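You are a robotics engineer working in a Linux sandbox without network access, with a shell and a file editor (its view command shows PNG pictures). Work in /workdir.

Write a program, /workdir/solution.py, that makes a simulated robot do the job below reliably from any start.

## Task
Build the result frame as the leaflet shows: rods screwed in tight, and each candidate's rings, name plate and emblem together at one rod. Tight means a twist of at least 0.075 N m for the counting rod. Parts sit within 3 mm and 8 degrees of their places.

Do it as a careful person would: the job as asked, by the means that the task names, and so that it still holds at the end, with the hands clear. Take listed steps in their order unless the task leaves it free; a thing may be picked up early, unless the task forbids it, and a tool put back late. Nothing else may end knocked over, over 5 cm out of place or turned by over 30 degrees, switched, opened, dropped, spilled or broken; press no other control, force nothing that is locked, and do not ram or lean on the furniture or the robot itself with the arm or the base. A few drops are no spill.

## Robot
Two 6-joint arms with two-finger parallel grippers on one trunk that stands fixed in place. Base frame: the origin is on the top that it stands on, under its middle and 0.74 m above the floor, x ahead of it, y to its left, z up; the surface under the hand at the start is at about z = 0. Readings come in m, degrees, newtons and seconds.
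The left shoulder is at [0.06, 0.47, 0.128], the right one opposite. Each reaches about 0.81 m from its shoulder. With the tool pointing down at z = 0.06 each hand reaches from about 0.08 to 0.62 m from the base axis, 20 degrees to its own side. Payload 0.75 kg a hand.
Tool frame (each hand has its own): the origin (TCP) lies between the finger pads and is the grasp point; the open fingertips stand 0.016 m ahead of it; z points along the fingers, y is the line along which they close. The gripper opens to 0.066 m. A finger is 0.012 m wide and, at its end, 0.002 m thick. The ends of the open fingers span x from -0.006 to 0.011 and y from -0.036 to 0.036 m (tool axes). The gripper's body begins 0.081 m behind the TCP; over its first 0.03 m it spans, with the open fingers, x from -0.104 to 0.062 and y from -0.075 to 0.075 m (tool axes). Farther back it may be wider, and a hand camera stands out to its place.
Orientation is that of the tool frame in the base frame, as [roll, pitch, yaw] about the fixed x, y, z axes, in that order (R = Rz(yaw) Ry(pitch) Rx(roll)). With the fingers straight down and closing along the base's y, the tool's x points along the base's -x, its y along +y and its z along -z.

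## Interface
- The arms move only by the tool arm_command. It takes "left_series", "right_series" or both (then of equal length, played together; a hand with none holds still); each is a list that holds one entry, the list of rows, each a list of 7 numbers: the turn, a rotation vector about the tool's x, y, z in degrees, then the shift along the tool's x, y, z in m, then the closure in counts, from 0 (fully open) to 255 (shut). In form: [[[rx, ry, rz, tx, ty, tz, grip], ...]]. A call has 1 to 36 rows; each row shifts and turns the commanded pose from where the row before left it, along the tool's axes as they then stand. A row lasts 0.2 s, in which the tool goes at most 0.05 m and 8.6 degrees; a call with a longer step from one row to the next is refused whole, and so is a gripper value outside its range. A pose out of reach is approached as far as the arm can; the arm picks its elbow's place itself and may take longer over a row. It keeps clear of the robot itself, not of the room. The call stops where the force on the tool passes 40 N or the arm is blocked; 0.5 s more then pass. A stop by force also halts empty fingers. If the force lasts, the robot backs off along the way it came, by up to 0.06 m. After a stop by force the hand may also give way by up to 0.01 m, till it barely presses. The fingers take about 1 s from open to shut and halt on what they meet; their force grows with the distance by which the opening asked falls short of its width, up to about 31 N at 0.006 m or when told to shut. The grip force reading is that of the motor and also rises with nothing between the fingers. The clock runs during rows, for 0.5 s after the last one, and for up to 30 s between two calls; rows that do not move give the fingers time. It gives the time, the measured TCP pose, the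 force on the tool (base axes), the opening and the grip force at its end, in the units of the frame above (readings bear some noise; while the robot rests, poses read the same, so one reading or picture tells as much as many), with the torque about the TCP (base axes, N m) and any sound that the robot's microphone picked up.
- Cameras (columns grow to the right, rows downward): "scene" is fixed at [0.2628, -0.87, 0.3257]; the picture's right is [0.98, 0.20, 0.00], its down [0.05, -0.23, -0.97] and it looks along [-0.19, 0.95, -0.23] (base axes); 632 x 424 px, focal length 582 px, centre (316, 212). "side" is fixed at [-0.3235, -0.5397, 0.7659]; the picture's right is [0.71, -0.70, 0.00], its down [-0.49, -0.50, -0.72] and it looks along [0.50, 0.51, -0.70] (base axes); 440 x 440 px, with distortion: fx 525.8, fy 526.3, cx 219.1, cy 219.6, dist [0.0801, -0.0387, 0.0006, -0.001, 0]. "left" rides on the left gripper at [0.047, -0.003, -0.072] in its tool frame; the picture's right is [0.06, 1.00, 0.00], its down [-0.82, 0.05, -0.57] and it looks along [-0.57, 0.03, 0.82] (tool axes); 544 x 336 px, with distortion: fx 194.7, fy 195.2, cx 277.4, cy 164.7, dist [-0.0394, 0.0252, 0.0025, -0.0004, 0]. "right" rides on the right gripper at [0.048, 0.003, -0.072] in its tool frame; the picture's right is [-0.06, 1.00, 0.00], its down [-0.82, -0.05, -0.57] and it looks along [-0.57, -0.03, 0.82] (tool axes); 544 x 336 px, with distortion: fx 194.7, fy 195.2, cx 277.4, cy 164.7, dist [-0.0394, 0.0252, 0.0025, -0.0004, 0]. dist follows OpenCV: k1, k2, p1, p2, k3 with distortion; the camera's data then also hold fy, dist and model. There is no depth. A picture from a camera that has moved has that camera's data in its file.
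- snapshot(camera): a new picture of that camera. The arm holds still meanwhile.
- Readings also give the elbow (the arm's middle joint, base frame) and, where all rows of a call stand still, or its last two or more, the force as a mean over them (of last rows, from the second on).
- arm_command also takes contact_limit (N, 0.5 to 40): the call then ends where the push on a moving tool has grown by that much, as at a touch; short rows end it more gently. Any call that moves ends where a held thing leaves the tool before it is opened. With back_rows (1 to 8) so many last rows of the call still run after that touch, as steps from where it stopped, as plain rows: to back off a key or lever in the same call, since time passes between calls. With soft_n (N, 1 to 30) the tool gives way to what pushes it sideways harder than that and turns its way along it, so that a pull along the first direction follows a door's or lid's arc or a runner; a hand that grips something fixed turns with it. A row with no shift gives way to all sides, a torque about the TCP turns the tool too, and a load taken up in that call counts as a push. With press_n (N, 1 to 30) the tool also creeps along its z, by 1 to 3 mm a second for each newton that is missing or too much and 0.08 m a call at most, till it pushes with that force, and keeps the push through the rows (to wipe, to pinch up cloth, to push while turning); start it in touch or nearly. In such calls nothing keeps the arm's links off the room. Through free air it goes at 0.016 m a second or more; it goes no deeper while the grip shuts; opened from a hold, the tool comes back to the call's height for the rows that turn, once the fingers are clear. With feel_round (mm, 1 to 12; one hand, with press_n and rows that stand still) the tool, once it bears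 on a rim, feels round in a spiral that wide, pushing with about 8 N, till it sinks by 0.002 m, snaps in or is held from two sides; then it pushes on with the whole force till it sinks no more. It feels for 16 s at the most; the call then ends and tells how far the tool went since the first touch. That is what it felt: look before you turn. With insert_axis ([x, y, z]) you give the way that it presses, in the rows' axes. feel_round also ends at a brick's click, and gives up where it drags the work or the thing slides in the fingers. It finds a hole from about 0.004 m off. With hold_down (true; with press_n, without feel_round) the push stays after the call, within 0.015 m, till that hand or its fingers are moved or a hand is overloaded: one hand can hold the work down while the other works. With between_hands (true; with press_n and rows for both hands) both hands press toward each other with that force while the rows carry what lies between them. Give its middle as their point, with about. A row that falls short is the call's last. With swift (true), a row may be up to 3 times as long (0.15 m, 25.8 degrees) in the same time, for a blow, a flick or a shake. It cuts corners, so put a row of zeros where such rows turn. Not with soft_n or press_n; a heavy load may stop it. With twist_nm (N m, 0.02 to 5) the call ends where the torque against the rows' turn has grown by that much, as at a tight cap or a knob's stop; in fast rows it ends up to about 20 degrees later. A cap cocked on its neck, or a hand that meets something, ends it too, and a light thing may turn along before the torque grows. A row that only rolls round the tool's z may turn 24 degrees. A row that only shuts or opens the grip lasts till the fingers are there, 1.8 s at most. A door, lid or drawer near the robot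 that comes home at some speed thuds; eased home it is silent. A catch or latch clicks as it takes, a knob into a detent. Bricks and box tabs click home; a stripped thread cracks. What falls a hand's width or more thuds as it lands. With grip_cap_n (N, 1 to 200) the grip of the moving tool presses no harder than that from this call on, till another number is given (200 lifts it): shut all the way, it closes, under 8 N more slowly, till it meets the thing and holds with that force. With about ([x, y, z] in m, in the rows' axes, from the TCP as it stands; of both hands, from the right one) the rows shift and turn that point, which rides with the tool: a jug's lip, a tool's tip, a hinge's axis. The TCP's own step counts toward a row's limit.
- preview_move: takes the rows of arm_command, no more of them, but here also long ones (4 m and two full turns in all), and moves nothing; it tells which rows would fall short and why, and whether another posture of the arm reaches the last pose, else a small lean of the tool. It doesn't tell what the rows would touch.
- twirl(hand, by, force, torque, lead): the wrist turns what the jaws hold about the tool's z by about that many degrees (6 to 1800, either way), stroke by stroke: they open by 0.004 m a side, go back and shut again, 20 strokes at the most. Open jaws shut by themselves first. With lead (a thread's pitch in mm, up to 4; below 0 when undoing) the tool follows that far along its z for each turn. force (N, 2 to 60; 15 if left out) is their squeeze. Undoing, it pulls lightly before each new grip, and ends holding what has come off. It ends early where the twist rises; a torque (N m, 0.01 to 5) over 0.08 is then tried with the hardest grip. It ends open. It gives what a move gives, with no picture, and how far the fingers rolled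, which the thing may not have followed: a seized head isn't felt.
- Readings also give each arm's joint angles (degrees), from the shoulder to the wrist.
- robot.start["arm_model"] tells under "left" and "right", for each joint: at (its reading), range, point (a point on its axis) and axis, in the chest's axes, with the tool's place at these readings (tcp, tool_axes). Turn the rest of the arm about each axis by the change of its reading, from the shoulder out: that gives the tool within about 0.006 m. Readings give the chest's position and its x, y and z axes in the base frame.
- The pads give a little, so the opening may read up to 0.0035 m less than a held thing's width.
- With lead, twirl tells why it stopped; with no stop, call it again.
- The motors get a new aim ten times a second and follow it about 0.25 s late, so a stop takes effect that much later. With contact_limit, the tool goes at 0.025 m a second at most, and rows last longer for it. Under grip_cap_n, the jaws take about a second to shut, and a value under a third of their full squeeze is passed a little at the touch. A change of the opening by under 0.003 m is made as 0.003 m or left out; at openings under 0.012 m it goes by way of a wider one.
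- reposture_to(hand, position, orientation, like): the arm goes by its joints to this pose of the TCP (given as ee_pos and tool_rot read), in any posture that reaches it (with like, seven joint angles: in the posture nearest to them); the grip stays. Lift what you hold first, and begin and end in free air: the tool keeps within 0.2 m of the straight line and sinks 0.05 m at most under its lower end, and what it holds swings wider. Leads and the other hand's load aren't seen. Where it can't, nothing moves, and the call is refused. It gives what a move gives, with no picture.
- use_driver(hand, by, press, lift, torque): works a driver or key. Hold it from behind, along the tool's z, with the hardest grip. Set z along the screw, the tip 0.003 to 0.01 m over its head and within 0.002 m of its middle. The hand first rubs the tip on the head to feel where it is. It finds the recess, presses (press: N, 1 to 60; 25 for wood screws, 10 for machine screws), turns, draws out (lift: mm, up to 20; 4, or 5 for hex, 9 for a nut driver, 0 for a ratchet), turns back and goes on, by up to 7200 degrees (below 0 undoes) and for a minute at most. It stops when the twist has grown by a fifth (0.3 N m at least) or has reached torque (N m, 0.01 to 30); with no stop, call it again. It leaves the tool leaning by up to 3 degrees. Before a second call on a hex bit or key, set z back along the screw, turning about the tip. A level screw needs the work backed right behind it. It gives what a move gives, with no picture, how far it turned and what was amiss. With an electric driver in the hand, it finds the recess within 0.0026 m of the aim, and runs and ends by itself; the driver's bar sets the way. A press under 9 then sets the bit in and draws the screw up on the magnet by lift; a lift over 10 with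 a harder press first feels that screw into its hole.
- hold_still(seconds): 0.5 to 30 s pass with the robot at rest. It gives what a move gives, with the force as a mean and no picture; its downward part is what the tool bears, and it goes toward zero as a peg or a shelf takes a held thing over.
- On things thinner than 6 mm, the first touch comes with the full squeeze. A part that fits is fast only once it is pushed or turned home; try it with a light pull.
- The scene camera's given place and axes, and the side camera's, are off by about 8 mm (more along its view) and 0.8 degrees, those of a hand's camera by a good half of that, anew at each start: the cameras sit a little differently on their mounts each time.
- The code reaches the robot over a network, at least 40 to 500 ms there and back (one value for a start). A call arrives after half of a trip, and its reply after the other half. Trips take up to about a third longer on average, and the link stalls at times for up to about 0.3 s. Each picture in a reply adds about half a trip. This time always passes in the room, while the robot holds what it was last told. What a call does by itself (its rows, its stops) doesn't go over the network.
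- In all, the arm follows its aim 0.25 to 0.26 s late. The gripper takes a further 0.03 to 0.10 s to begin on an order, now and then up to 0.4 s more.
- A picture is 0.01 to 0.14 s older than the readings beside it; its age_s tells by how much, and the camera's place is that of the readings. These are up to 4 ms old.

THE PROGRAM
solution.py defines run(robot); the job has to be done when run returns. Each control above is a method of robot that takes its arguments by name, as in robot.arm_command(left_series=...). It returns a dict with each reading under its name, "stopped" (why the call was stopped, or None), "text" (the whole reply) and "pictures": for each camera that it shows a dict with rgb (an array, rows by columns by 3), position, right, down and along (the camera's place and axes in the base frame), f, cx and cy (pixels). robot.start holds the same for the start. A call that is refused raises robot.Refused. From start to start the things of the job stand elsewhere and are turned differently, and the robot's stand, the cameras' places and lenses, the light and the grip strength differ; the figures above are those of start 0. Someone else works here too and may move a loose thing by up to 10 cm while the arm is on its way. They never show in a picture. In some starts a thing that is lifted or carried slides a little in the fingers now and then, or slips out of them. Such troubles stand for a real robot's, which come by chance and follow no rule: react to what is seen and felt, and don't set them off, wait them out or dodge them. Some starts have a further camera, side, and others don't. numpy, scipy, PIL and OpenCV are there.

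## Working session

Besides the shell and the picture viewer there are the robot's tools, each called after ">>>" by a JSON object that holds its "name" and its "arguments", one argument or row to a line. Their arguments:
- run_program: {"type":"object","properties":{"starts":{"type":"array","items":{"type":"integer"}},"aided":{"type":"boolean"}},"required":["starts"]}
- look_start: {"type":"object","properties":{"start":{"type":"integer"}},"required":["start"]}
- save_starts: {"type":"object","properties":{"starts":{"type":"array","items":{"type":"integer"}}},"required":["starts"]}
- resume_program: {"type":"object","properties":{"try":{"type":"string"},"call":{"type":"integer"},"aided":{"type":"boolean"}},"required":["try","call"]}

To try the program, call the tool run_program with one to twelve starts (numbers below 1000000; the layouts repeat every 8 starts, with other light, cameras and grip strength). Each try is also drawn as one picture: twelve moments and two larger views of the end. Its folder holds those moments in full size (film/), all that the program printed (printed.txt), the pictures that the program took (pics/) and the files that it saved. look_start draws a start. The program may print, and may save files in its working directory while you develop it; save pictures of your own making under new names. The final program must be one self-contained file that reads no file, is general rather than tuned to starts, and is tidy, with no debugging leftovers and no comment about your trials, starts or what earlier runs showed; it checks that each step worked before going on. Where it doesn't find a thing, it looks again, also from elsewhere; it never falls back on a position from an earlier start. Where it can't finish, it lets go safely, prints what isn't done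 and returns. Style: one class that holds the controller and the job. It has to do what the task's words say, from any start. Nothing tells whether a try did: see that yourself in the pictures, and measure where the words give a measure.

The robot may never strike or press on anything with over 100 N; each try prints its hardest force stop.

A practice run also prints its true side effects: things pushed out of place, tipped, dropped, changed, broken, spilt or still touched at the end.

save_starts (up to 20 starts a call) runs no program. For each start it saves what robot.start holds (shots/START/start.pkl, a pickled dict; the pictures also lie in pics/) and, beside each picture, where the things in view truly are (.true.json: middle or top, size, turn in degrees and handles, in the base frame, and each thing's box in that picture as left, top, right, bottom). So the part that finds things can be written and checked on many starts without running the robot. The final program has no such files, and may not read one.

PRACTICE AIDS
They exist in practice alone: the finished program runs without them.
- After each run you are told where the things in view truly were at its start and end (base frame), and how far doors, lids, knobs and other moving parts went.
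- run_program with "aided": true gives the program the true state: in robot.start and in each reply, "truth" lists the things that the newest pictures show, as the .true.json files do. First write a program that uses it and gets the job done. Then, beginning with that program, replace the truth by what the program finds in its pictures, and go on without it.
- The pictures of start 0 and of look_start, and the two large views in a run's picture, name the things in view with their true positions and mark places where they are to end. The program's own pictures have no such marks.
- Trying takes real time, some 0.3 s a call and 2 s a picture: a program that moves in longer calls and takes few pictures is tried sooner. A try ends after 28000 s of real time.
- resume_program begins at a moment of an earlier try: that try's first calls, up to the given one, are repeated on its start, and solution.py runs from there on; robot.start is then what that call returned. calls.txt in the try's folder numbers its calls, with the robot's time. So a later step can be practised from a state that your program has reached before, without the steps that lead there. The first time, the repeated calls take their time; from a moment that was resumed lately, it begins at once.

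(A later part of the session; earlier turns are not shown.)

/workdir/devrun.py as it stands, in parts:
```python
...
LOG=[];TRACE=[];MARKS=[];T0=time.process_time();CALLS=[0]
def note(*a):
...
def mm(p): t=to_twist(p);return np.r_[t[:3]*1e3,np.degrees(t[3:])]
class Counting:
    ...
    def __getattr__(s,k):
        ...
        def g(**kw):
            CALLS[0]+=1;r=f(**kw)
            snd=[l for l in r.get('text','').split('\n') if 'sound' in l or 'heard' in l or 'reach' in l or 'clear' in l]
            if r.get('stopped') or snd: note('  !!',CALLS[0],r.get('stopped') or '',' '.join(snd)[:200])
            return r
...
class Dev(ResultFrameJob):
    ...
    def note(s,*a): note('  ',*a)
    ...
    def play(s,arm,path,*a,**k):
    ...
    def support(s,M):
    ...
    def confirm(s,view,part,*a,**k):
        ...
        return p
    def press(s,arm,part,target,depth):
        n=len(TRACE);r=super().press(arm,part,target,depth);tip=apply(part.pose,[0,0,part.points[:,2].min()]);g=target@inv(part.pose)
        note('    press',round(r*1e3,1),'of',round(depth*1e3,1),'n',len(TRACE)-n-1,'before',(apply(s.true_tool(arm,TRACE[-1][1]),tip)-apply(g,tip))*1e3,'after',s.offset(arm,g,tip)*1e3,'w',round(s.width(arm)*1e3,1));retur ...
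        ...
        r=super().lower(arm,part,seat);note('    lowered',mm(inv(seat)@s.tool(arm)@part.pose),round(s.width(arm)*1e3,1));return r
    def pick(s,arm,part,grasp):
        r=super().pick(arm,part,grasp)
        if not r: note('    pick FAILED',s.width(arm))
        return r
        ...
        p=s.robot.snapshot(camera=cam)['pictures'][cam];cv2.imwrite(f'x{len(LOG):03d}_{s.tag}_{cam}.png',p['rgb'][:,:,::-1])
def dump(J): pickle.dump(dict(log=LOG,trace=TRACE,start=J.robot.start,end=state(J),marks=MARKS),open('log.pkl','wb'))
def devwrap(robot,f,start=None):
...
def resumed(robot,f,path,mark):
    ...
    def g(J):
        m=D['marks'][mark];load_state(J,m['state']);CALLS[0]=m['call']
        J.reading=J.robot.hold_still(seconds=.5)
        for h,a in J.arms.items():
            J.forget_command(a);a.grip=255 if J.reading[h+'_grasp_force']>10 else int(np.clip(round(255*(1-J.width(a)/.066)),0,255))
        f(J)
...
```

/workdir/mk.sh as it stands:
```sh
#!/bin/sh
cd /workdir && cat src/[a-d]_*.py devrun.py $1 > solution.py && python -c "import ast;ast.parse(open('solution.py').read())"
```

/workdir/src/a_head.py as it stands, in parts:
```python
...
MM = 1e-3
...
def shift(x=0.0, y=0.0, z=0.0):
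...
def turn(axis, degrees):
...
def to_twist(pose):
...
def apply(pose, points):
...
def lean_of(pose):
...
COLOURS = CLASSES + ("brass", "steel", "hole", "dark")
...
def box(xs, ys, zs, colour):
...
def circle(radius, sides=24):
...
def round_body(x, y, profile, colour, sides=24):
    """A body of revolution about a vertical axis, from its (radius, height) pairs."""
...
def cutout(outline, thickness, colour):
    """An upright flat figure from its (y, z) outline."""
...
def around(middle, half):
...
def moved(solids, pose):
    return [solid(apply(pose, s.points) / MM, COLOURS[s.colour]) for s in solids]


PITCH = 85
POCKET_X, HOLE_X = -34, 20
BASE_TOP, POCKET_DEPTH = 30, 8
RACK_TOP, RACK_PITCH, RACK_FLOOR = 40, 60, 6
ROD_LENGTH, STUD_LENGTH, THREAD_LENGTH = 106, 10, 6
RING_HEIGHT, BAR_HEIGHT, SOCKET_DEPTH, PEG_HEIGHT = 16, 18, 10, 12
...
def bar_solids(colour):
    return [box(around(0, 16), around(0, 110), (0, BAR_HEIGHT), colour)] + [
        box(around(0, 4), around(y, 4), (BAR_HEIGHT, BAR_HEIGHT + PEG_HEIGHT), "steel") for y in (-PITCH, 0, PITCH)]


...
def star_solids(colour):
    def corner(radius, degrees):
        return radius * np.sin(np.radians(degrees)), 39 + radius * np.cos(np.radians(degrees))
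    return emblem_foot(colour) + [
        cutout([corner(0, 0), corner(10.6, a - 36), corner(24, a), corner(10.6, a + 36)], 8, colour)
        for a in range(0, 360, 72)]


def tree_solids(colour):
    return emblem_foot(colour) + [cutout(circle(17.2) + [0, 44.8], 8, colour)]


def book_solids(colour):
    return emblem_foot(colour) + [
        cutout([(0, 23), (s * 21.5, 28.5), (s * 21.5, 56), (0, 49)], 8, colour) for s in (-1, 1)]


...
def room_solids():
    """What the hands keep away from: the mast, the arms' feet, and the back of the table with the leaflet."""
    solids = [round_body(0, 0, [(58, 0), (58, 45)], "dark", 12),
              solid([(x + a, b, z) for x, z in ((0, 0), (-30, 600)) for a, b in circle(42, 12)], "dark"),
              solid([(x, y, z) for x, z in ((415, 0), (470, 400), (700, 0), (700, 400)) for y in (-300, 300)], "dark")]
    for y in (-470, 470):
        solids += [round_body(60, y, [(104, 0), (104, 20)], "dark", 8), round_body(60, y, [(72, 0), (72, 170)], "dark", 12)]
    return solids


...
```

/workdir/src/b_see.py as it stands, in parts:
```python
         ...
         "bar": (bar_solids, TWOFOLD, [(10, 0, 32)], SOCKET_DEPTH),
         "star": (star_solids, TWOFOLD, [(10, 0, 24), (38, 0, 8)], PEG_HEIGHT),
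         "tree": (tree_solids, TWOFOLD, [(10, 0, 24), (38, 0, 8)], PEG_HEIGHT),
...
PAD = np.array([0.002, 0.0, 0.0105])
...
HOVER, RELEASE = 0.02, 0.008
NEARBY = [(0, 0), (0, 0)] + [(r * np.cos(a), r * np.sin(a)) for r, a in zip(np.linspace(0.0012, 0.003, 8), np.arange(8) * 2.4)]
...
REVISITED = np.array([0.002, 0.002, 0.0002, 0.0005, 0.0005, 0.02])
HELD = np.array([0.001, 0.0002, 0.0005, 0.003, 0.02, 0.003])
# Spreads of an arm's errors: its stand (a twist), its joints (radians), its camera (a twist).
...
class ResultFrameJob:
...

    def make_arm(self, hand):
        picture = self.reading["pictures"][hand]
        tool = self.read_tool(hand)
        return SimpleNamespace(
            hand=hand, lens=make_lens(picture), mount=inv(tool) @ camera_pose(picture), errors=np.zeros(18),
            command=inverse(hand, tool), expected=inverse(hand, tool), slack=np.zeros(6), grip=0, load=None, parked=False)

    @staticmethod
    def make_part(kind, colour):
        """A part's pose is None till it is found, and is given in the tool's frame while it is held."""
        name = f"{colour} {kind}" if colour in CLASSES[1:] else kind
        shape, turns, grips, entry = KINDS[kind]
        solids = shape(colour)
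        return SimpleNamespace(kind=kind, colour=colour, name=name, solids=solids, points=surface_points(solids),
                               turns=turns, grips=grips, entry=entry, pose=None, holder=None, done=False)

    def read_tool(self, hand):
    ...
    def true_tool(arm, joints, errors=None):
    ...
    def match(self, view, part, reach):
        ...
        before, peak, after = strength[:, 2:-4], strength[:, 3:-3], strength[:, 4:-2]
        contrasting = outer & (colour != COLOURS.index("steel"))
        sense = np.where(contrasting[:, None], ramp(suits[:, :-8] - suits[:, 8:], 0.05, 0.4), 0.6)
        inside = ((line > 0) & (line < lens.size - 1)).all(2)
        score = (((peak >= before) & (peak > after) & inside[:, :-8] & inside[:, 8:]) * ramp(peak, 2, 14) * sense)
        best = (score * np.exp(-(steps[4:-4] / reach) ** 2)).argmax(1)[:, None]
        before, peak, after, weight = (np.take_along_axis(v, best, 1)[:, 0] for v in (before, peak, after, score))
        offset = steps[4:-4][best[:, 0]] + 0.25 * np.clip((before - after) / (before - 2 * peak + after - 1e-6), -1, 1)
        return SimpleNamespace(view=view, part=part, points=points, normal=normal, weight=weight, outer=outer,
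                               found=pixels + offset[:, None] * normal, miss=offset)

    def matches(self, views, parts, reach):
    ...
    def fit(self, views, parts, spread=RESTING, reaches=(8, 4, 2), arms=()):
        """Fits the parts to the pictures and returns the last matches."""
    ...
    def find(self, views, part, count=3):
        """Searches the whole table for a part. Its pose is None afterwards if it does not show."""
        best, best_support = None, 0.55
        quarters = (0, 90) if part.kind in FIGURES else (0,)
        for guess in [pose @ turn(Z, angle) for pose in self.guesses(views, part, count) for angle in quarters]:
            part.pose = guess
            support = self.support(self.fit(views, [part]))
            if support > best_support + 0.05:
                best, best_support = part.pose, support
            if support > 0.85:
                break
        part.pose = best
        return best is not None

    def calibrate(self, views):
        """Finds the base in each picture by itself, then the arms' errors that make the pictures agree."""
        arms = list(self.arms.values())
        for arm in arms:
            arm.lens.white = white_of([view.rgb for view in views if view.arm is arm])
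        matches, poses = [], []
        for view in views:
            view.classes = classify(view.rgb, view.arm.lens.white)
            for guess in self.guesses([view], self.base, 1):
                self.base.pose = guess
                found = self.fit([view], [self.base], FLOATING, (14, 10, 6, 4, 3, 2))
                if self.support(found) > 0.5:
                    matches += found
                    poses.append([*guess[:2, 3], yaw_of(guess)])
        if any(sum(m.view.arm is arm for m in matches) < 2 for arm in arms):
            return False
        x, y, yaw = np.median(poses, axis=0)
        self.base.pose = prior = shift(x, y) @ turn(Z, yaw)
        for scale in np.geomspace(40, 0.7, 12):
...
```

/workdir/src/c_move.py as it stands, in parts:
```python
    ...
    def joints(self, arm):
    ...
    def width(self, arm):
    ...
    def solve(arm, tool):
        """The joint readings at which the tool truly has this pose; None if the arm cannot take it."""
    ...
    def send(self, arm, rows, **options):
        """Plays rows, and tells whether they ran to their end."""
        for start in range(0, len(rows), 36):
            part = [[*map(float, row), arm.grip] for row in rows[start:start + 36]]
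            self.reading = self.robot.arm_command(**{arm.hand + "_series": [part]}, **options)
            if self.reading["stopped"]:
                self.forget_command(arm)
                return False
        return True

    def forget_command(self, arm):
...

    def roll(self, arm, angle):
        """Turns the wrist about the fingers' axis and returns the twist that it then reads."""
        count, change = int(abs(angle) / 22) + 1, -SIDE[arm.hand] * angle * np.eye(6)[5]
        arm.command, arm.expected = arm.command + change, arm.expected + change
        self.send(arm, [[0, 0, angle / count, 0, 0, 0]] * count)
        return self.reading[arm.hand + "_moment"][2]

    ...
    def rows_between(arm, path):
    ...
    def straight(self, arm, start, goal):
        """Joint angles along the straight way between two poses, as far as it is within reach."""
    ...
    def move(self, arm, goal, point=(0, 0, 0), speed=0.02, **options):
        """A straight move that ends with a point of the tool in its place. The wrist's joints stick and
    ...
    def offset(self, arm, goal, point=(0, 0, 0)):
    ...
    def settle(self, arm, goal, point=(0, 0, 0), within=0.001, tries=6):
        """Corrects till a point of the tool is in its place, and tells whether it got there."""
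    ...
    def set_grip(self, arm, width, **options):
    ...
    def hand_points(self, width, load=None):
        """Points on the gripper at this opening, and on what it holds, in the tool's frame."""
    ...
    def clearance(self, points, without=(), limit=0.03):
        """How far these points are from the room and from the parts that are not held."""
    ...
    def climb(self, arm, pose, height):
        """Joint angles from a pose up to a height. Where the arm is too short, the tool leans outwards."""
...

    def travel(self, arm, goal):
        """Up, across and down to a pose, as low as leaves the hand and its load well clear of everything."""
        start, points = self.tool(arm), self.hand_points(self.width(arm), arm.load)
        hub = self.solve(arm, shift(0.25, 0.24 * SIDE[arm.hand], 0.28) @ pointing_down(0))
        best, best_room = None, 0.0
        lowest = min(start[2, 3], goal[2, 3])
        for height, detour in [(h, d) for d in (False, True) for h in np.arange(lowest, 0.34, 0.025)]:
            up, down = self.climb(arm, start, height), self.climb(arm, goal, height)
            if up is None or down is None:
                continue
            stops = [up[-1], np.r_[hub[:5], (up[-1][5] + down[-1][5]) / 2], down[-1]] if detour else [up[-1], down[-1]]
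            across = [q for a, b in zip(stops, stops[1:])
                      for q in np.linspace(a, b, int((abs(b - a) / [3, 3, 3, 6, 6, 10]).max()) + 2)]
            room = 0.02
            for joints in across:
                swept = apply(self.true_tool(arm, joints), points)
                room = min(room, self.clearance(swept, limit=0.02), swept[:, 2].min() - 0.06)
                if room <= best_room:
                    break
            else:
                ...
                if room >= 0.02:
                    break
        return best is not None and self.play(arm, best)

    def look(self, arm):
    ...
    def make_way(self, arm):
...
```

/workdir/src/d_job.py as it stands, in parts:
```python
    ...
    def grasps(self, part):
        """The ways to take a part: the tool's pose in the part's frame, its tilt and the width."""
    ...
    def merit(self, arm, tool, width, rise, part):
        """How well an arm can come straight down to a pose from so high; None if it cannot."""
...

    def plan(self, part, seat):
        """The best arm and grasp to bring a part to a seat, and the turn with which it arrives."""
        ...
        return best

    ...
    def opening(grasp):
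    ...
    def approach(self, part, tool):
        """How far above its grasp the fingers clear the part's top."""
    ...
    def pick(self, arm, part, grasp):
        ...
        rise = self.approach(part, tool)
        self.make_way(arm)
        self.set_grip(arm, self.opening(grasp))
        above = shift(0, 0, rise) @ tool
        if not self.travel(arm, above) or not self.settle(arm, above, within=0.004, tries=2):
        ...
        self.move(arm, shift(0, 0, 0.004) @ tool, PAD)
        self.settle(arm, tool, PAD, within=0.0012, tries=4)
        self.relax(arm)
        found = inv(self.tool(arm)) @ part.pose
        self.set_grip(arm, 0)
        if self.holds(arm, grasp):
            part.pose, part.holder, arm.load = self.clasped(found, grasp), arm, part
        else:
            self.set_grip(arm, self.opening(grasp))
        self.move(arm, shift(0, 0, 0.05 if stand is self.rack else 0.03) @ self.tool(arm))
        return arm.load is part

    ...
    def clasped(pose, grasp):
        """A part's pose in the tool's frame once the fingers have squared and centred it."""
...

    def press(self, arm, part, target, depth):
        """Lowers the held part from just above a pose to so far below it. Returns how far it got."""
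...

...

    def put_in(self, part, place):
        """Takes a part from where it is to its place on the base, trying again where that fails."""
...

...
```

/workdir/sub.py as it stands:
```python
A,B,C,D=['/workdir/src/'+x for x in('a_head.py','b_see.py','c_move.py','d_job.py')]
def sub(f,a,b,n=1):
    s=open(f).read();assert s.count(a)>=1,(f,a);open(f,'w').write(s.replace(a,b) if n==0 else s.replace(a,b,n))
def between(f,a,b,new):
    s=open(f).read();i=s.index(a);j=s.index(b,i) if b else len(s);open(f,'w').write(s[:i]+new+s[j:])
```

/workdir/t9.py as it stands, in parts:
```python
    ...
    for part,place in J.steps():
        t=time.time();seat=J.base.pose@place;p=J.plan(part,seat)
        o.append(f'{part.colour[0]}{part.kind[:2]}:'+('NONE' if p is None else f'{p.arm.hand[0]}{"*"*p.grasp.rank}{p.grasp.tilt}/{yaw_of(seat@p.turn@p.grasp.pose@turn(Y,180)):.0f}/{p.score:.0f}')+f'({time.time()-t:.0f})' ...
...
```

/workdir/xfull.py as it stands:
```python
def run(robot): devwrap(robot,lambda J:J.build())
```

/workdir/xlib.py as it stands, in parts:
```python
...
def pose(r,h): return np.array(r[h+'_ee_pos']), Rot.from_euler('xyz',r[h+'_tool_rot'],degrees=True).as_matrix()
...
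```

View /workdir/tmp/a.png

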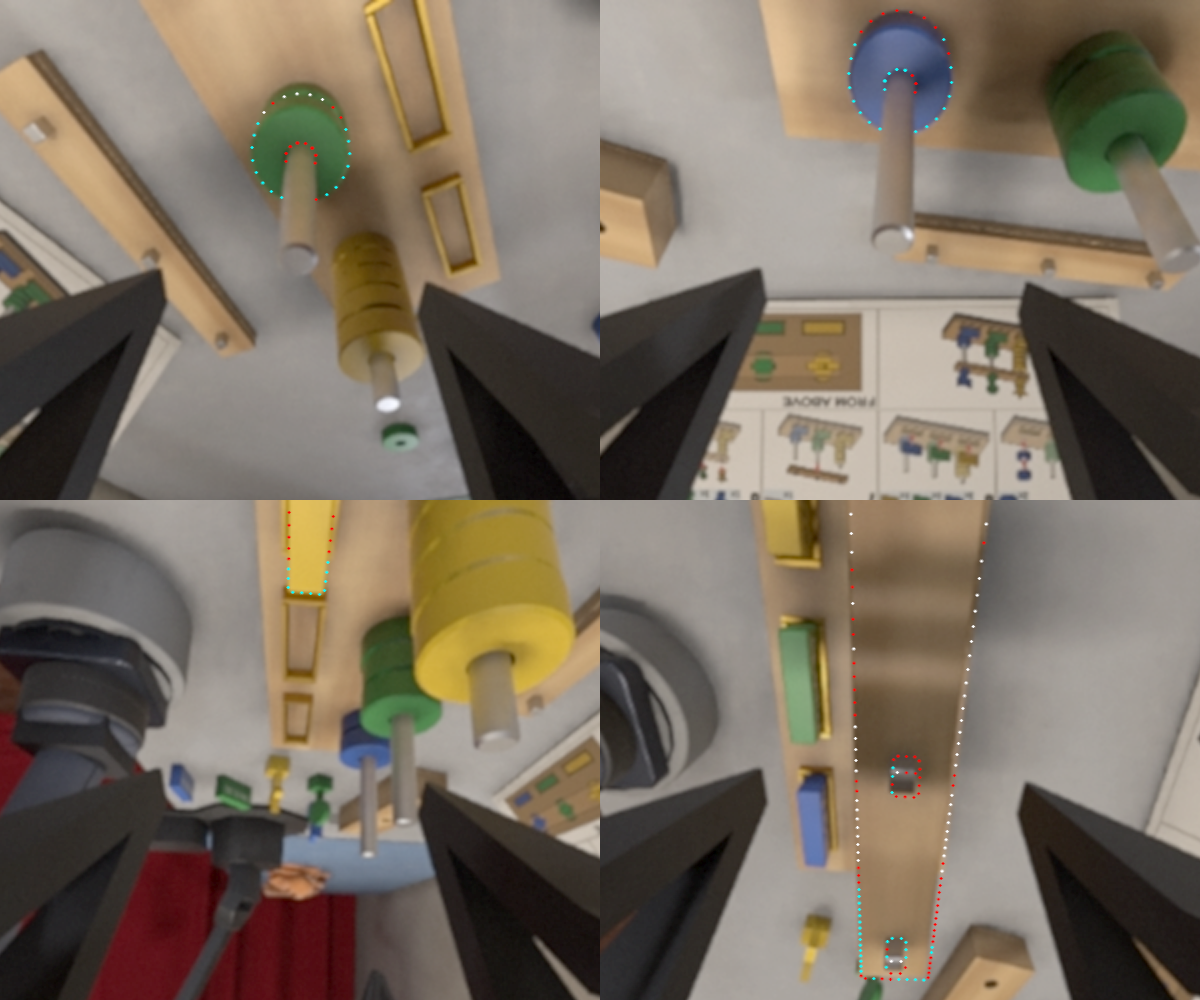

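```bash
cd /workdir
python - <<'EOF'
from sub import *
sub(A,'ROD_LENGTH, STUD_LENGTH, THREAD_LENGTH = 106, 10, 6','ROD_LENGTH, STUD_LENGTH, THREAD_LENGTH = 105, 11, 6.5')
sub(A,'box(around(0, 4), around(y, 4), (BAR','box(around(0, 3.7), around(y, 3.7), (BAR')
sub(A,'corner(10.6, a + 36)], 8, colour)','corner(10.6, a + 36)], 9, colour)')
sub(A,'cutout(circle(17.2) + [0, 44.8], 8, colour)','cutout(circle(17.4) + [0, 44.8], 9, colour)')
sub(A,'(0, 49)], 8, colour)','(0, 49)], 8.5, colour)')
sub(B,'(38, 0, 8)','(38, 0, 9)',0)
sub(A,'for s in solids]\n\n\nPITCH','for s in solids if COLOURS[s.colour] != "hole"]\n\n\nPITCH')
sub(A,'round_body(60, y, [(72, 0), (72, 170)], "dark", 12)]','round_body(60, y, [(90, 0), (90, 100), (80, 170)], "dark", 12)]')
sub(B,'weight=weight, outer=outer,','weight=weight, outer=outer & ~is_hole,')
sub(B,'''HELD = np.array([0.001, 0.0002, 0.0005, 0.003, 0.02, 0.003])''','''HELD = np.array([0.0002, 0.0001, 0.0002, 0.001, 0.003, 0.001])
SLID = np.array([0.004, 0.0002, 0.004, 0.003, 0.1, 0.003])''')
between(C,'            if self.reading["stopped"]:','    def roll(','''            if self.reading["stopped"] or "out of reach" in self.reading["text"]:
                self.rebase(arm)
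                return False
        return True

    def rebase(self, arm):
        """Notes that the arm's aim now lies where the arm is."""
        arm.command = arm.command - arm.slack + self.joints(arm) - arm.expected
        arm.expected, arm.slack = self.joints(arm), np.zeros(6)

    def relax(self, arm):
        """Takes the aim back to where the arm is, so that it neither presses nor creeps."""
        before = arm.command
        self.rebase(arm)
        self.send(arm, self.rows_between(arm, np.linspace(before, arm.command, 3)))

''')
sub(C,'''    def travel(self, arm, goal):
        """Up, across and down to a pose, as low as leaves the hand and its load well clear of everything."""
''','''    def route(self, arm, goal):
        """Up, across and down to a pose, as low as leaves the hand and its load well clear of everything."""
''')
sub(C,'''        return best is not None and self.play(arm, best)
''','''        return best

    def travel(self, arm, goal):
        path = self.route(arm, goal)
        return path is not None and self.play(arm, path)

    def reaches(self, arm, goal, rise):
        """Asks the robot whether it would go to a pose, coming down on it from so high."""
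        path = self.route(arm, shift(0, 0, rise) @ goal)
        if path is None:
            return False
        path = [self.joints(arm)] + path[::-len(path) // 24][::-1] + self.straight(
            arm, shift(0, 0, rise) @ goal, shift(0, 0, -0.004) @ goal)[::-2][::-1]
        rows = self.rows_between(arm, np.array(path) - path[0] + arm.command - arm.slack)
        try:
            reply = self.robot.preview_move(**{arm.hand + "_series": [[[*map(float, row), arm.grip] for row in rows]]})
        except self.robot.Refused:
            return False
        return "fall short" not in reply["text"]
''')
between(D,'    def plan(self','    @staticmethod\n    def opening','''    def plans(self, part, seat):
        """The ways to bring a part to a seat, best first: arm, grasp and the turn with which it arrives."""
        plans, arrivals = [], {}
        for arm, grasp in product(self.arms.values(), self.grasps(part)):
            tool = part.pose @ grasp.pose
            if any(arm is other and norm(to_twist(inv(tool) @ pose)) < 0.3 for other, pose in self.failed):
                continue
            start = self.merit(arm, tool, self.opening(grasp), self.approach(part, tool), part)
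            for angle in part.turns if start is not None else ():
                end = seat @ turn(Z, angle) @ grasp.pose
                key = arm.hand, (np.round(end, 3) + 0.0).tobytes()
                if key not in arrivals:
                    arrivals[key] = self.merit(arm, end, grasp.width + RELEASE, self.entry(part, seat) + HOVER, part)
                if arrivals[key] is not None:
                    swing = abs(self.solve(arm, tool)[5] - self.solve(arm, end)[5])
                    lean = abs(grasp.tilt - 15 * (part.kind == "rod"))
                    score = start + arrivals[key] - 0.06 * lean - 0.004 * swing - 2 * grasp.rank
                    plans.append(SimpleNamespace(arm=arm, grasp=grasp, turn=turn(Z, angle), score=score))
        return sorted(plans, key=lambda plan: -plan.score)

    def plan(self, part, seat):
        """The best of those ways whose grasp the robot agrees to reach; None if there is none."""
        refused = []
        for plan in self.plans(part, seat):
            if not any(plan.grasp is grasp and plan.arm is arm for arm, grasp in refused):
                tool = part.pose @ plan.grasp.pose
                self.make_way(plan.arm)
                if self.reaches(plan.arm, tool, self.approach(part, tool)):
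                    return plan
                refused.append((plan.arm, plan.grasp))
        return None

''')
sub(D,'''        self.make_way(arm)
        self.set_grip(arm, self.opening(grasp))
        above''','''        self.set_grip(arm, self.opening(grasp))
        above''')
sub(D,'''        self.settle(arm, tool, PAD, within=0.0012, tries=4)
        self.relax(arm)
        found = inv(self.tool(arm)) @ part.pose
        self.set_grip(arm, 0)
        if self.holds(arm, grasp):
            part.pose, part.holder, arm.load = self.clasped(found, grasp), arm, part
        else:
''','''        self.settle(arm, tool, PAD, within=0.0012, tries=4)
        self.relax(arm)
        found = inv(self.tool(arm)) @ part.pose
        if norm(self.offset(arm, tool, PAD)) < 0.004:
            self.set_grip(arm, 0)
        if arm.grip == 255 and self.holds(arm, grasp):
            part.pose, part.holder, arm.load = self.clasped(found, grasp), arm, part
        else:
            self.failed.append((arm, tool))
''')
between(D,'    def press(self','    def put_in(','''    def check_load(self, view, part):
        """Fits the held part to a picture, and follows it if it has slid in the fingers."""
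        before = part.pose
        still = self.support(self.fit([view], [part], HELD, (4, 2)))
        kept, part.pose = part.pose, before
        if self.support(self.fit([view], [part], SLID, (20, 12, 7, 4, 2))) < still + 0.12:
            part.pose = kept

    def press(self, arm, part, target, depths):
        """Lowers the held part from just above a pose to these depths below it, for as long as it
        follows. Returns how far it got."""
        tip, goal = self.tip(part), target @ inv(part.pose)
        self.settle(arm, shift(0, 0, 0.004) @ goal, tip, within=0.0006, tries=7)
        for depth in depths:
            self.move(arm, shift(0, 0, -depth) @ goal, tip, speed=0.004)
            sunk = -self.offset(arm, goal, tip)[2]
            self.relax(arm)
            if sunk < depth - 0.0035:
                break
        return sunk

    @staticmethod
    def tip(part):
        """The middle of a held part's lower end, in the tool's frame."""
        return apply(part.pose, [0, 0, part.points[:, 2].min()])

    def insert(self, arm, part, place, grasp):
        """Brings the held part to its place on the base and lowers it in, feeling whether it goes."""
        entry = self.entry(part, self.base.pose @ place)
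        surface = None
        for attempt, aside in enumerate(NEARBY):
            above = shift(0, 0, entry + HOVER) @ self.base.pose @ place @ inv(part.pose)
            if attempt:
                self.move(arm, shift(0, 0, max(0, -self.offset(arm, above)[2])) @ self.tool(arm))
            elif not self.travel(arm, above):
                return False
            view = self.look(arm)
            if not self.holds(arm, grasp):
                return False
            self.check_load(view, part)
            self.confirm(view, self.base)
            mouth = shift(*aside, entry) @ self.base.pose @ place
            if part.kind == "rod":
                if surface is None:
                    surface = self.press(arm, part, mouth @ shift(0, 0.008), [0.005])
                    self.move(arm, shift(0, 0, 0.005) @ self.tool(arm))
                entered = self.press(arm, part, mouth, [surface + 0.007]) > surface + entry / 2
            else:
                entered = self.press(arm, part, mouth, [0.006, 0.0095]) > 0.0055
            if entered and self.lower(arm, part, self.base.pose @ place) and self.holds(arm, grasp):
                return True
        return False

    def lower(self, arm, part, seat):
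        """Takes a part that has entered down to its seat; a ring as far as the rod lets the hand come."""
        goal, tip = seat @ inv(part.pose), self.tip(part)
        if part.kind == "ring":
            points = self.hand_points(self.width(arm))
            while self.clearance(apply(goal, points)) < 0.002:
                goal = shift(0, 0, 0.002) @ goal
        while self.offset(arm, goal, tip)[2] > 0.008:
            height = self.offset(arm, goal, tip)[2]
            step = shift(0, 0, max(0.004, height - 0.03)) @ goal
            self.move(arm, step, tip, speed=0.012)
            if norm(self.offset(arm, step, tip)) > 0.0045 or self.offset(arm, goal, tip)[2] > height - 0.001:
                self.relax(arm)
                return False
        self.move(arm, shift(0, 0, -0.003) @ goal, tip, speed=0.004)
        off = self.offset(arm, goal, tip)
        self.relax(arm)
        return norm(off[:2]) < 0.0045 and off[2] < 0.0025

    def release(self, arm, grasp):
        """Opens the fingers a little, draws them up clear of the part and turns the camera on it."""
        part, tool = arm.load, self.tool(arm)
        part.pose, part.holder, arm.load = tool @ part.pose, None, None
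        self.set_grip(arm, grasp.width + RELEASE)
        top = max(apply(part.pose, part.points)[:, 2].max(), (BASE_TOP + ROD_LENGTH) * MM)
        rise = top - apply(tool, self.finger_points)[:, 2].min() + 0.02
        self.play(arm, self.climb(arm, tool, tool[2, 3] + rise), speed=0.02)
        self.set_grip(arm, 0.066)
        if lean_of(tool) > 15:
            self.travel(arm, tool @ shift(0, 0, rise / tool[2, 2]))

    def is_seated(self, arm, part, place):
        """Looks whether a part sits in its place on the base."""
        view = self.look(arm)
        part.pose = self.base.pose @ place
        self.confirm(view, self.base)
        part.pose = self.base.pose @ place
        seen = self.confirm(view, part, REVISITED / 4 + HELD)
        off = inv(self.base.pose @ place) @ part.pose
        return seen and norm(off[:3, 3]) < 0.003 and lean_of(off) < 5

''')
s=open('devrun.py').read()
i,j=s.index('    def press(s'),s.index('    def pick(s')
s=s[:i]+'''    def press(s,arm,part,target,depths):
        n=len(TRACE);r=super().press(arm,part,target,depths);tip=s.tip(part);g=target@inv(part.pose);k=max(i for i in range(n,len(TRACE)) if i==n or (apply(s.true_tool(arm,TRACE[i][1]),tip)-apply(g,tip))[2]>.002)
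        note('    press',round(r*1e3,1),'n',k-n,'before',(apply(s.true_tool(arm,TRACE[k][1]),tip)-apply(g,tip))*1e3,'after',s.offset(arm,g,tip)*1e3,'w',round(s.width(arm)*1e3,1));return r
    def lower(s,arm,part,seat):
        r=super().lower(arm,part,seat);note('    lowered','' if r else 'FAIL',s.offset(arm,seat@inv(part.pose),s.tip(part))*1e3,round(s.width(arm)*1e3,1));return r
    def check_load(s,view,part):
        b=part.pose;t=s.tip(part);super().check_load(view,part);d=np.r_[(s.tip(part)-t)*1e3,mm(part.pose@inv(b))[3:]]
        note(f'    #{len(LOG)-1} held',f'{s.support(s.matches([view],[part],2)):.2f}',d,'WARN slid'*bool(norm(d[:3])>1.5 or abs(d[4])>2))
    def holds(s,arm,grasp):
        r=super().holds(arm,grasp)
        if not r: note('    WARN not held',s.width(arm),'call',CALLS[0])
        return r
    def reaches(s,*a):
        r=super().reaches(*a)
        if not r: note('    refused')
        return r
'''+s[j:]
s=s.replace("J.forget_command(a);a.grip","a.command=a.expected=J.joints(a);a.grip").replace("if 'sound' in l or 'heard' in l or 'reach' in l or 'clear' in l]","if 'sound' in l or 'heard' in l or 'out of reach' in l]")
s=s.replace("CALLS[0]+=1;r=f(**kw)","CALLS[0]+=1;r=f(**kw)\n            if 'left_width' in r: WID.append((CALLS[0],r['time'],r['left_width'],r['right_width'],r['left_ee_pos'],r['right_ee_pos']))").replace("LOG=[];","LOG=[];WID=[];").replace("marks=MARKS)","marks=MARKS,wid=WID)")
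open('devrun.py','w').write(s)
EOF
sed -i 's/p=J.plan(part,seat)/p=(J.plans(part,seat)+[None])[0]/' t9.py; python t9.py 0 | cut -c1-200 && ./mk.sh xfull.py
```

```text
0 missing [] 14 base [0.186 0.014]
ypl:r30/91/8(0) gpl:r0/91/17(0) bpl:r-15/91/16(0) wba:l-15/91/11(0) yst:r*20/91/14(0) gtr:r*10/91/17(0) bbo:r*0/91/18(0)
```

```bash
cd /workdir && ls && wc src/*.py devrun.py xfull.py sm.py dv.py sub.py mk.sh
```

```text
ba.py
ba1.py
ba2.py
col1.py
devrun.py
dv.py
e1.py
e2.py
e3.py
em1.py
fin1.py
fin2.py
fr1.py
kin1.py
mk.sh
pics
rodpic.py
runs
shots
sm.py
solution.py
src
start0
sub.py
t1.py
t10.py
t2.py
t3.py
t4.py
t5.py
t6.py
t7.py
t8.py
t9.py
tmp
tools.py
vis0.py
x1.py
x2.py
x3.py
x4.py
x5.py
xfull.py
xlib.py
  373  2133 15748 src/a_head.py
  274  1992 16927 src/b_see.py
  214  1329 11168 src/c_move.py
  352  2005 17440 src/d_job.py
  104   350  6249 devrun.py
    1     4    50 xfull.py
   18   123  1266 sm.py
   42   154  2179 dv.py
    5    19   341 sub.py
    2    15   135 mk.sh
 1385  8124 71503 total
```

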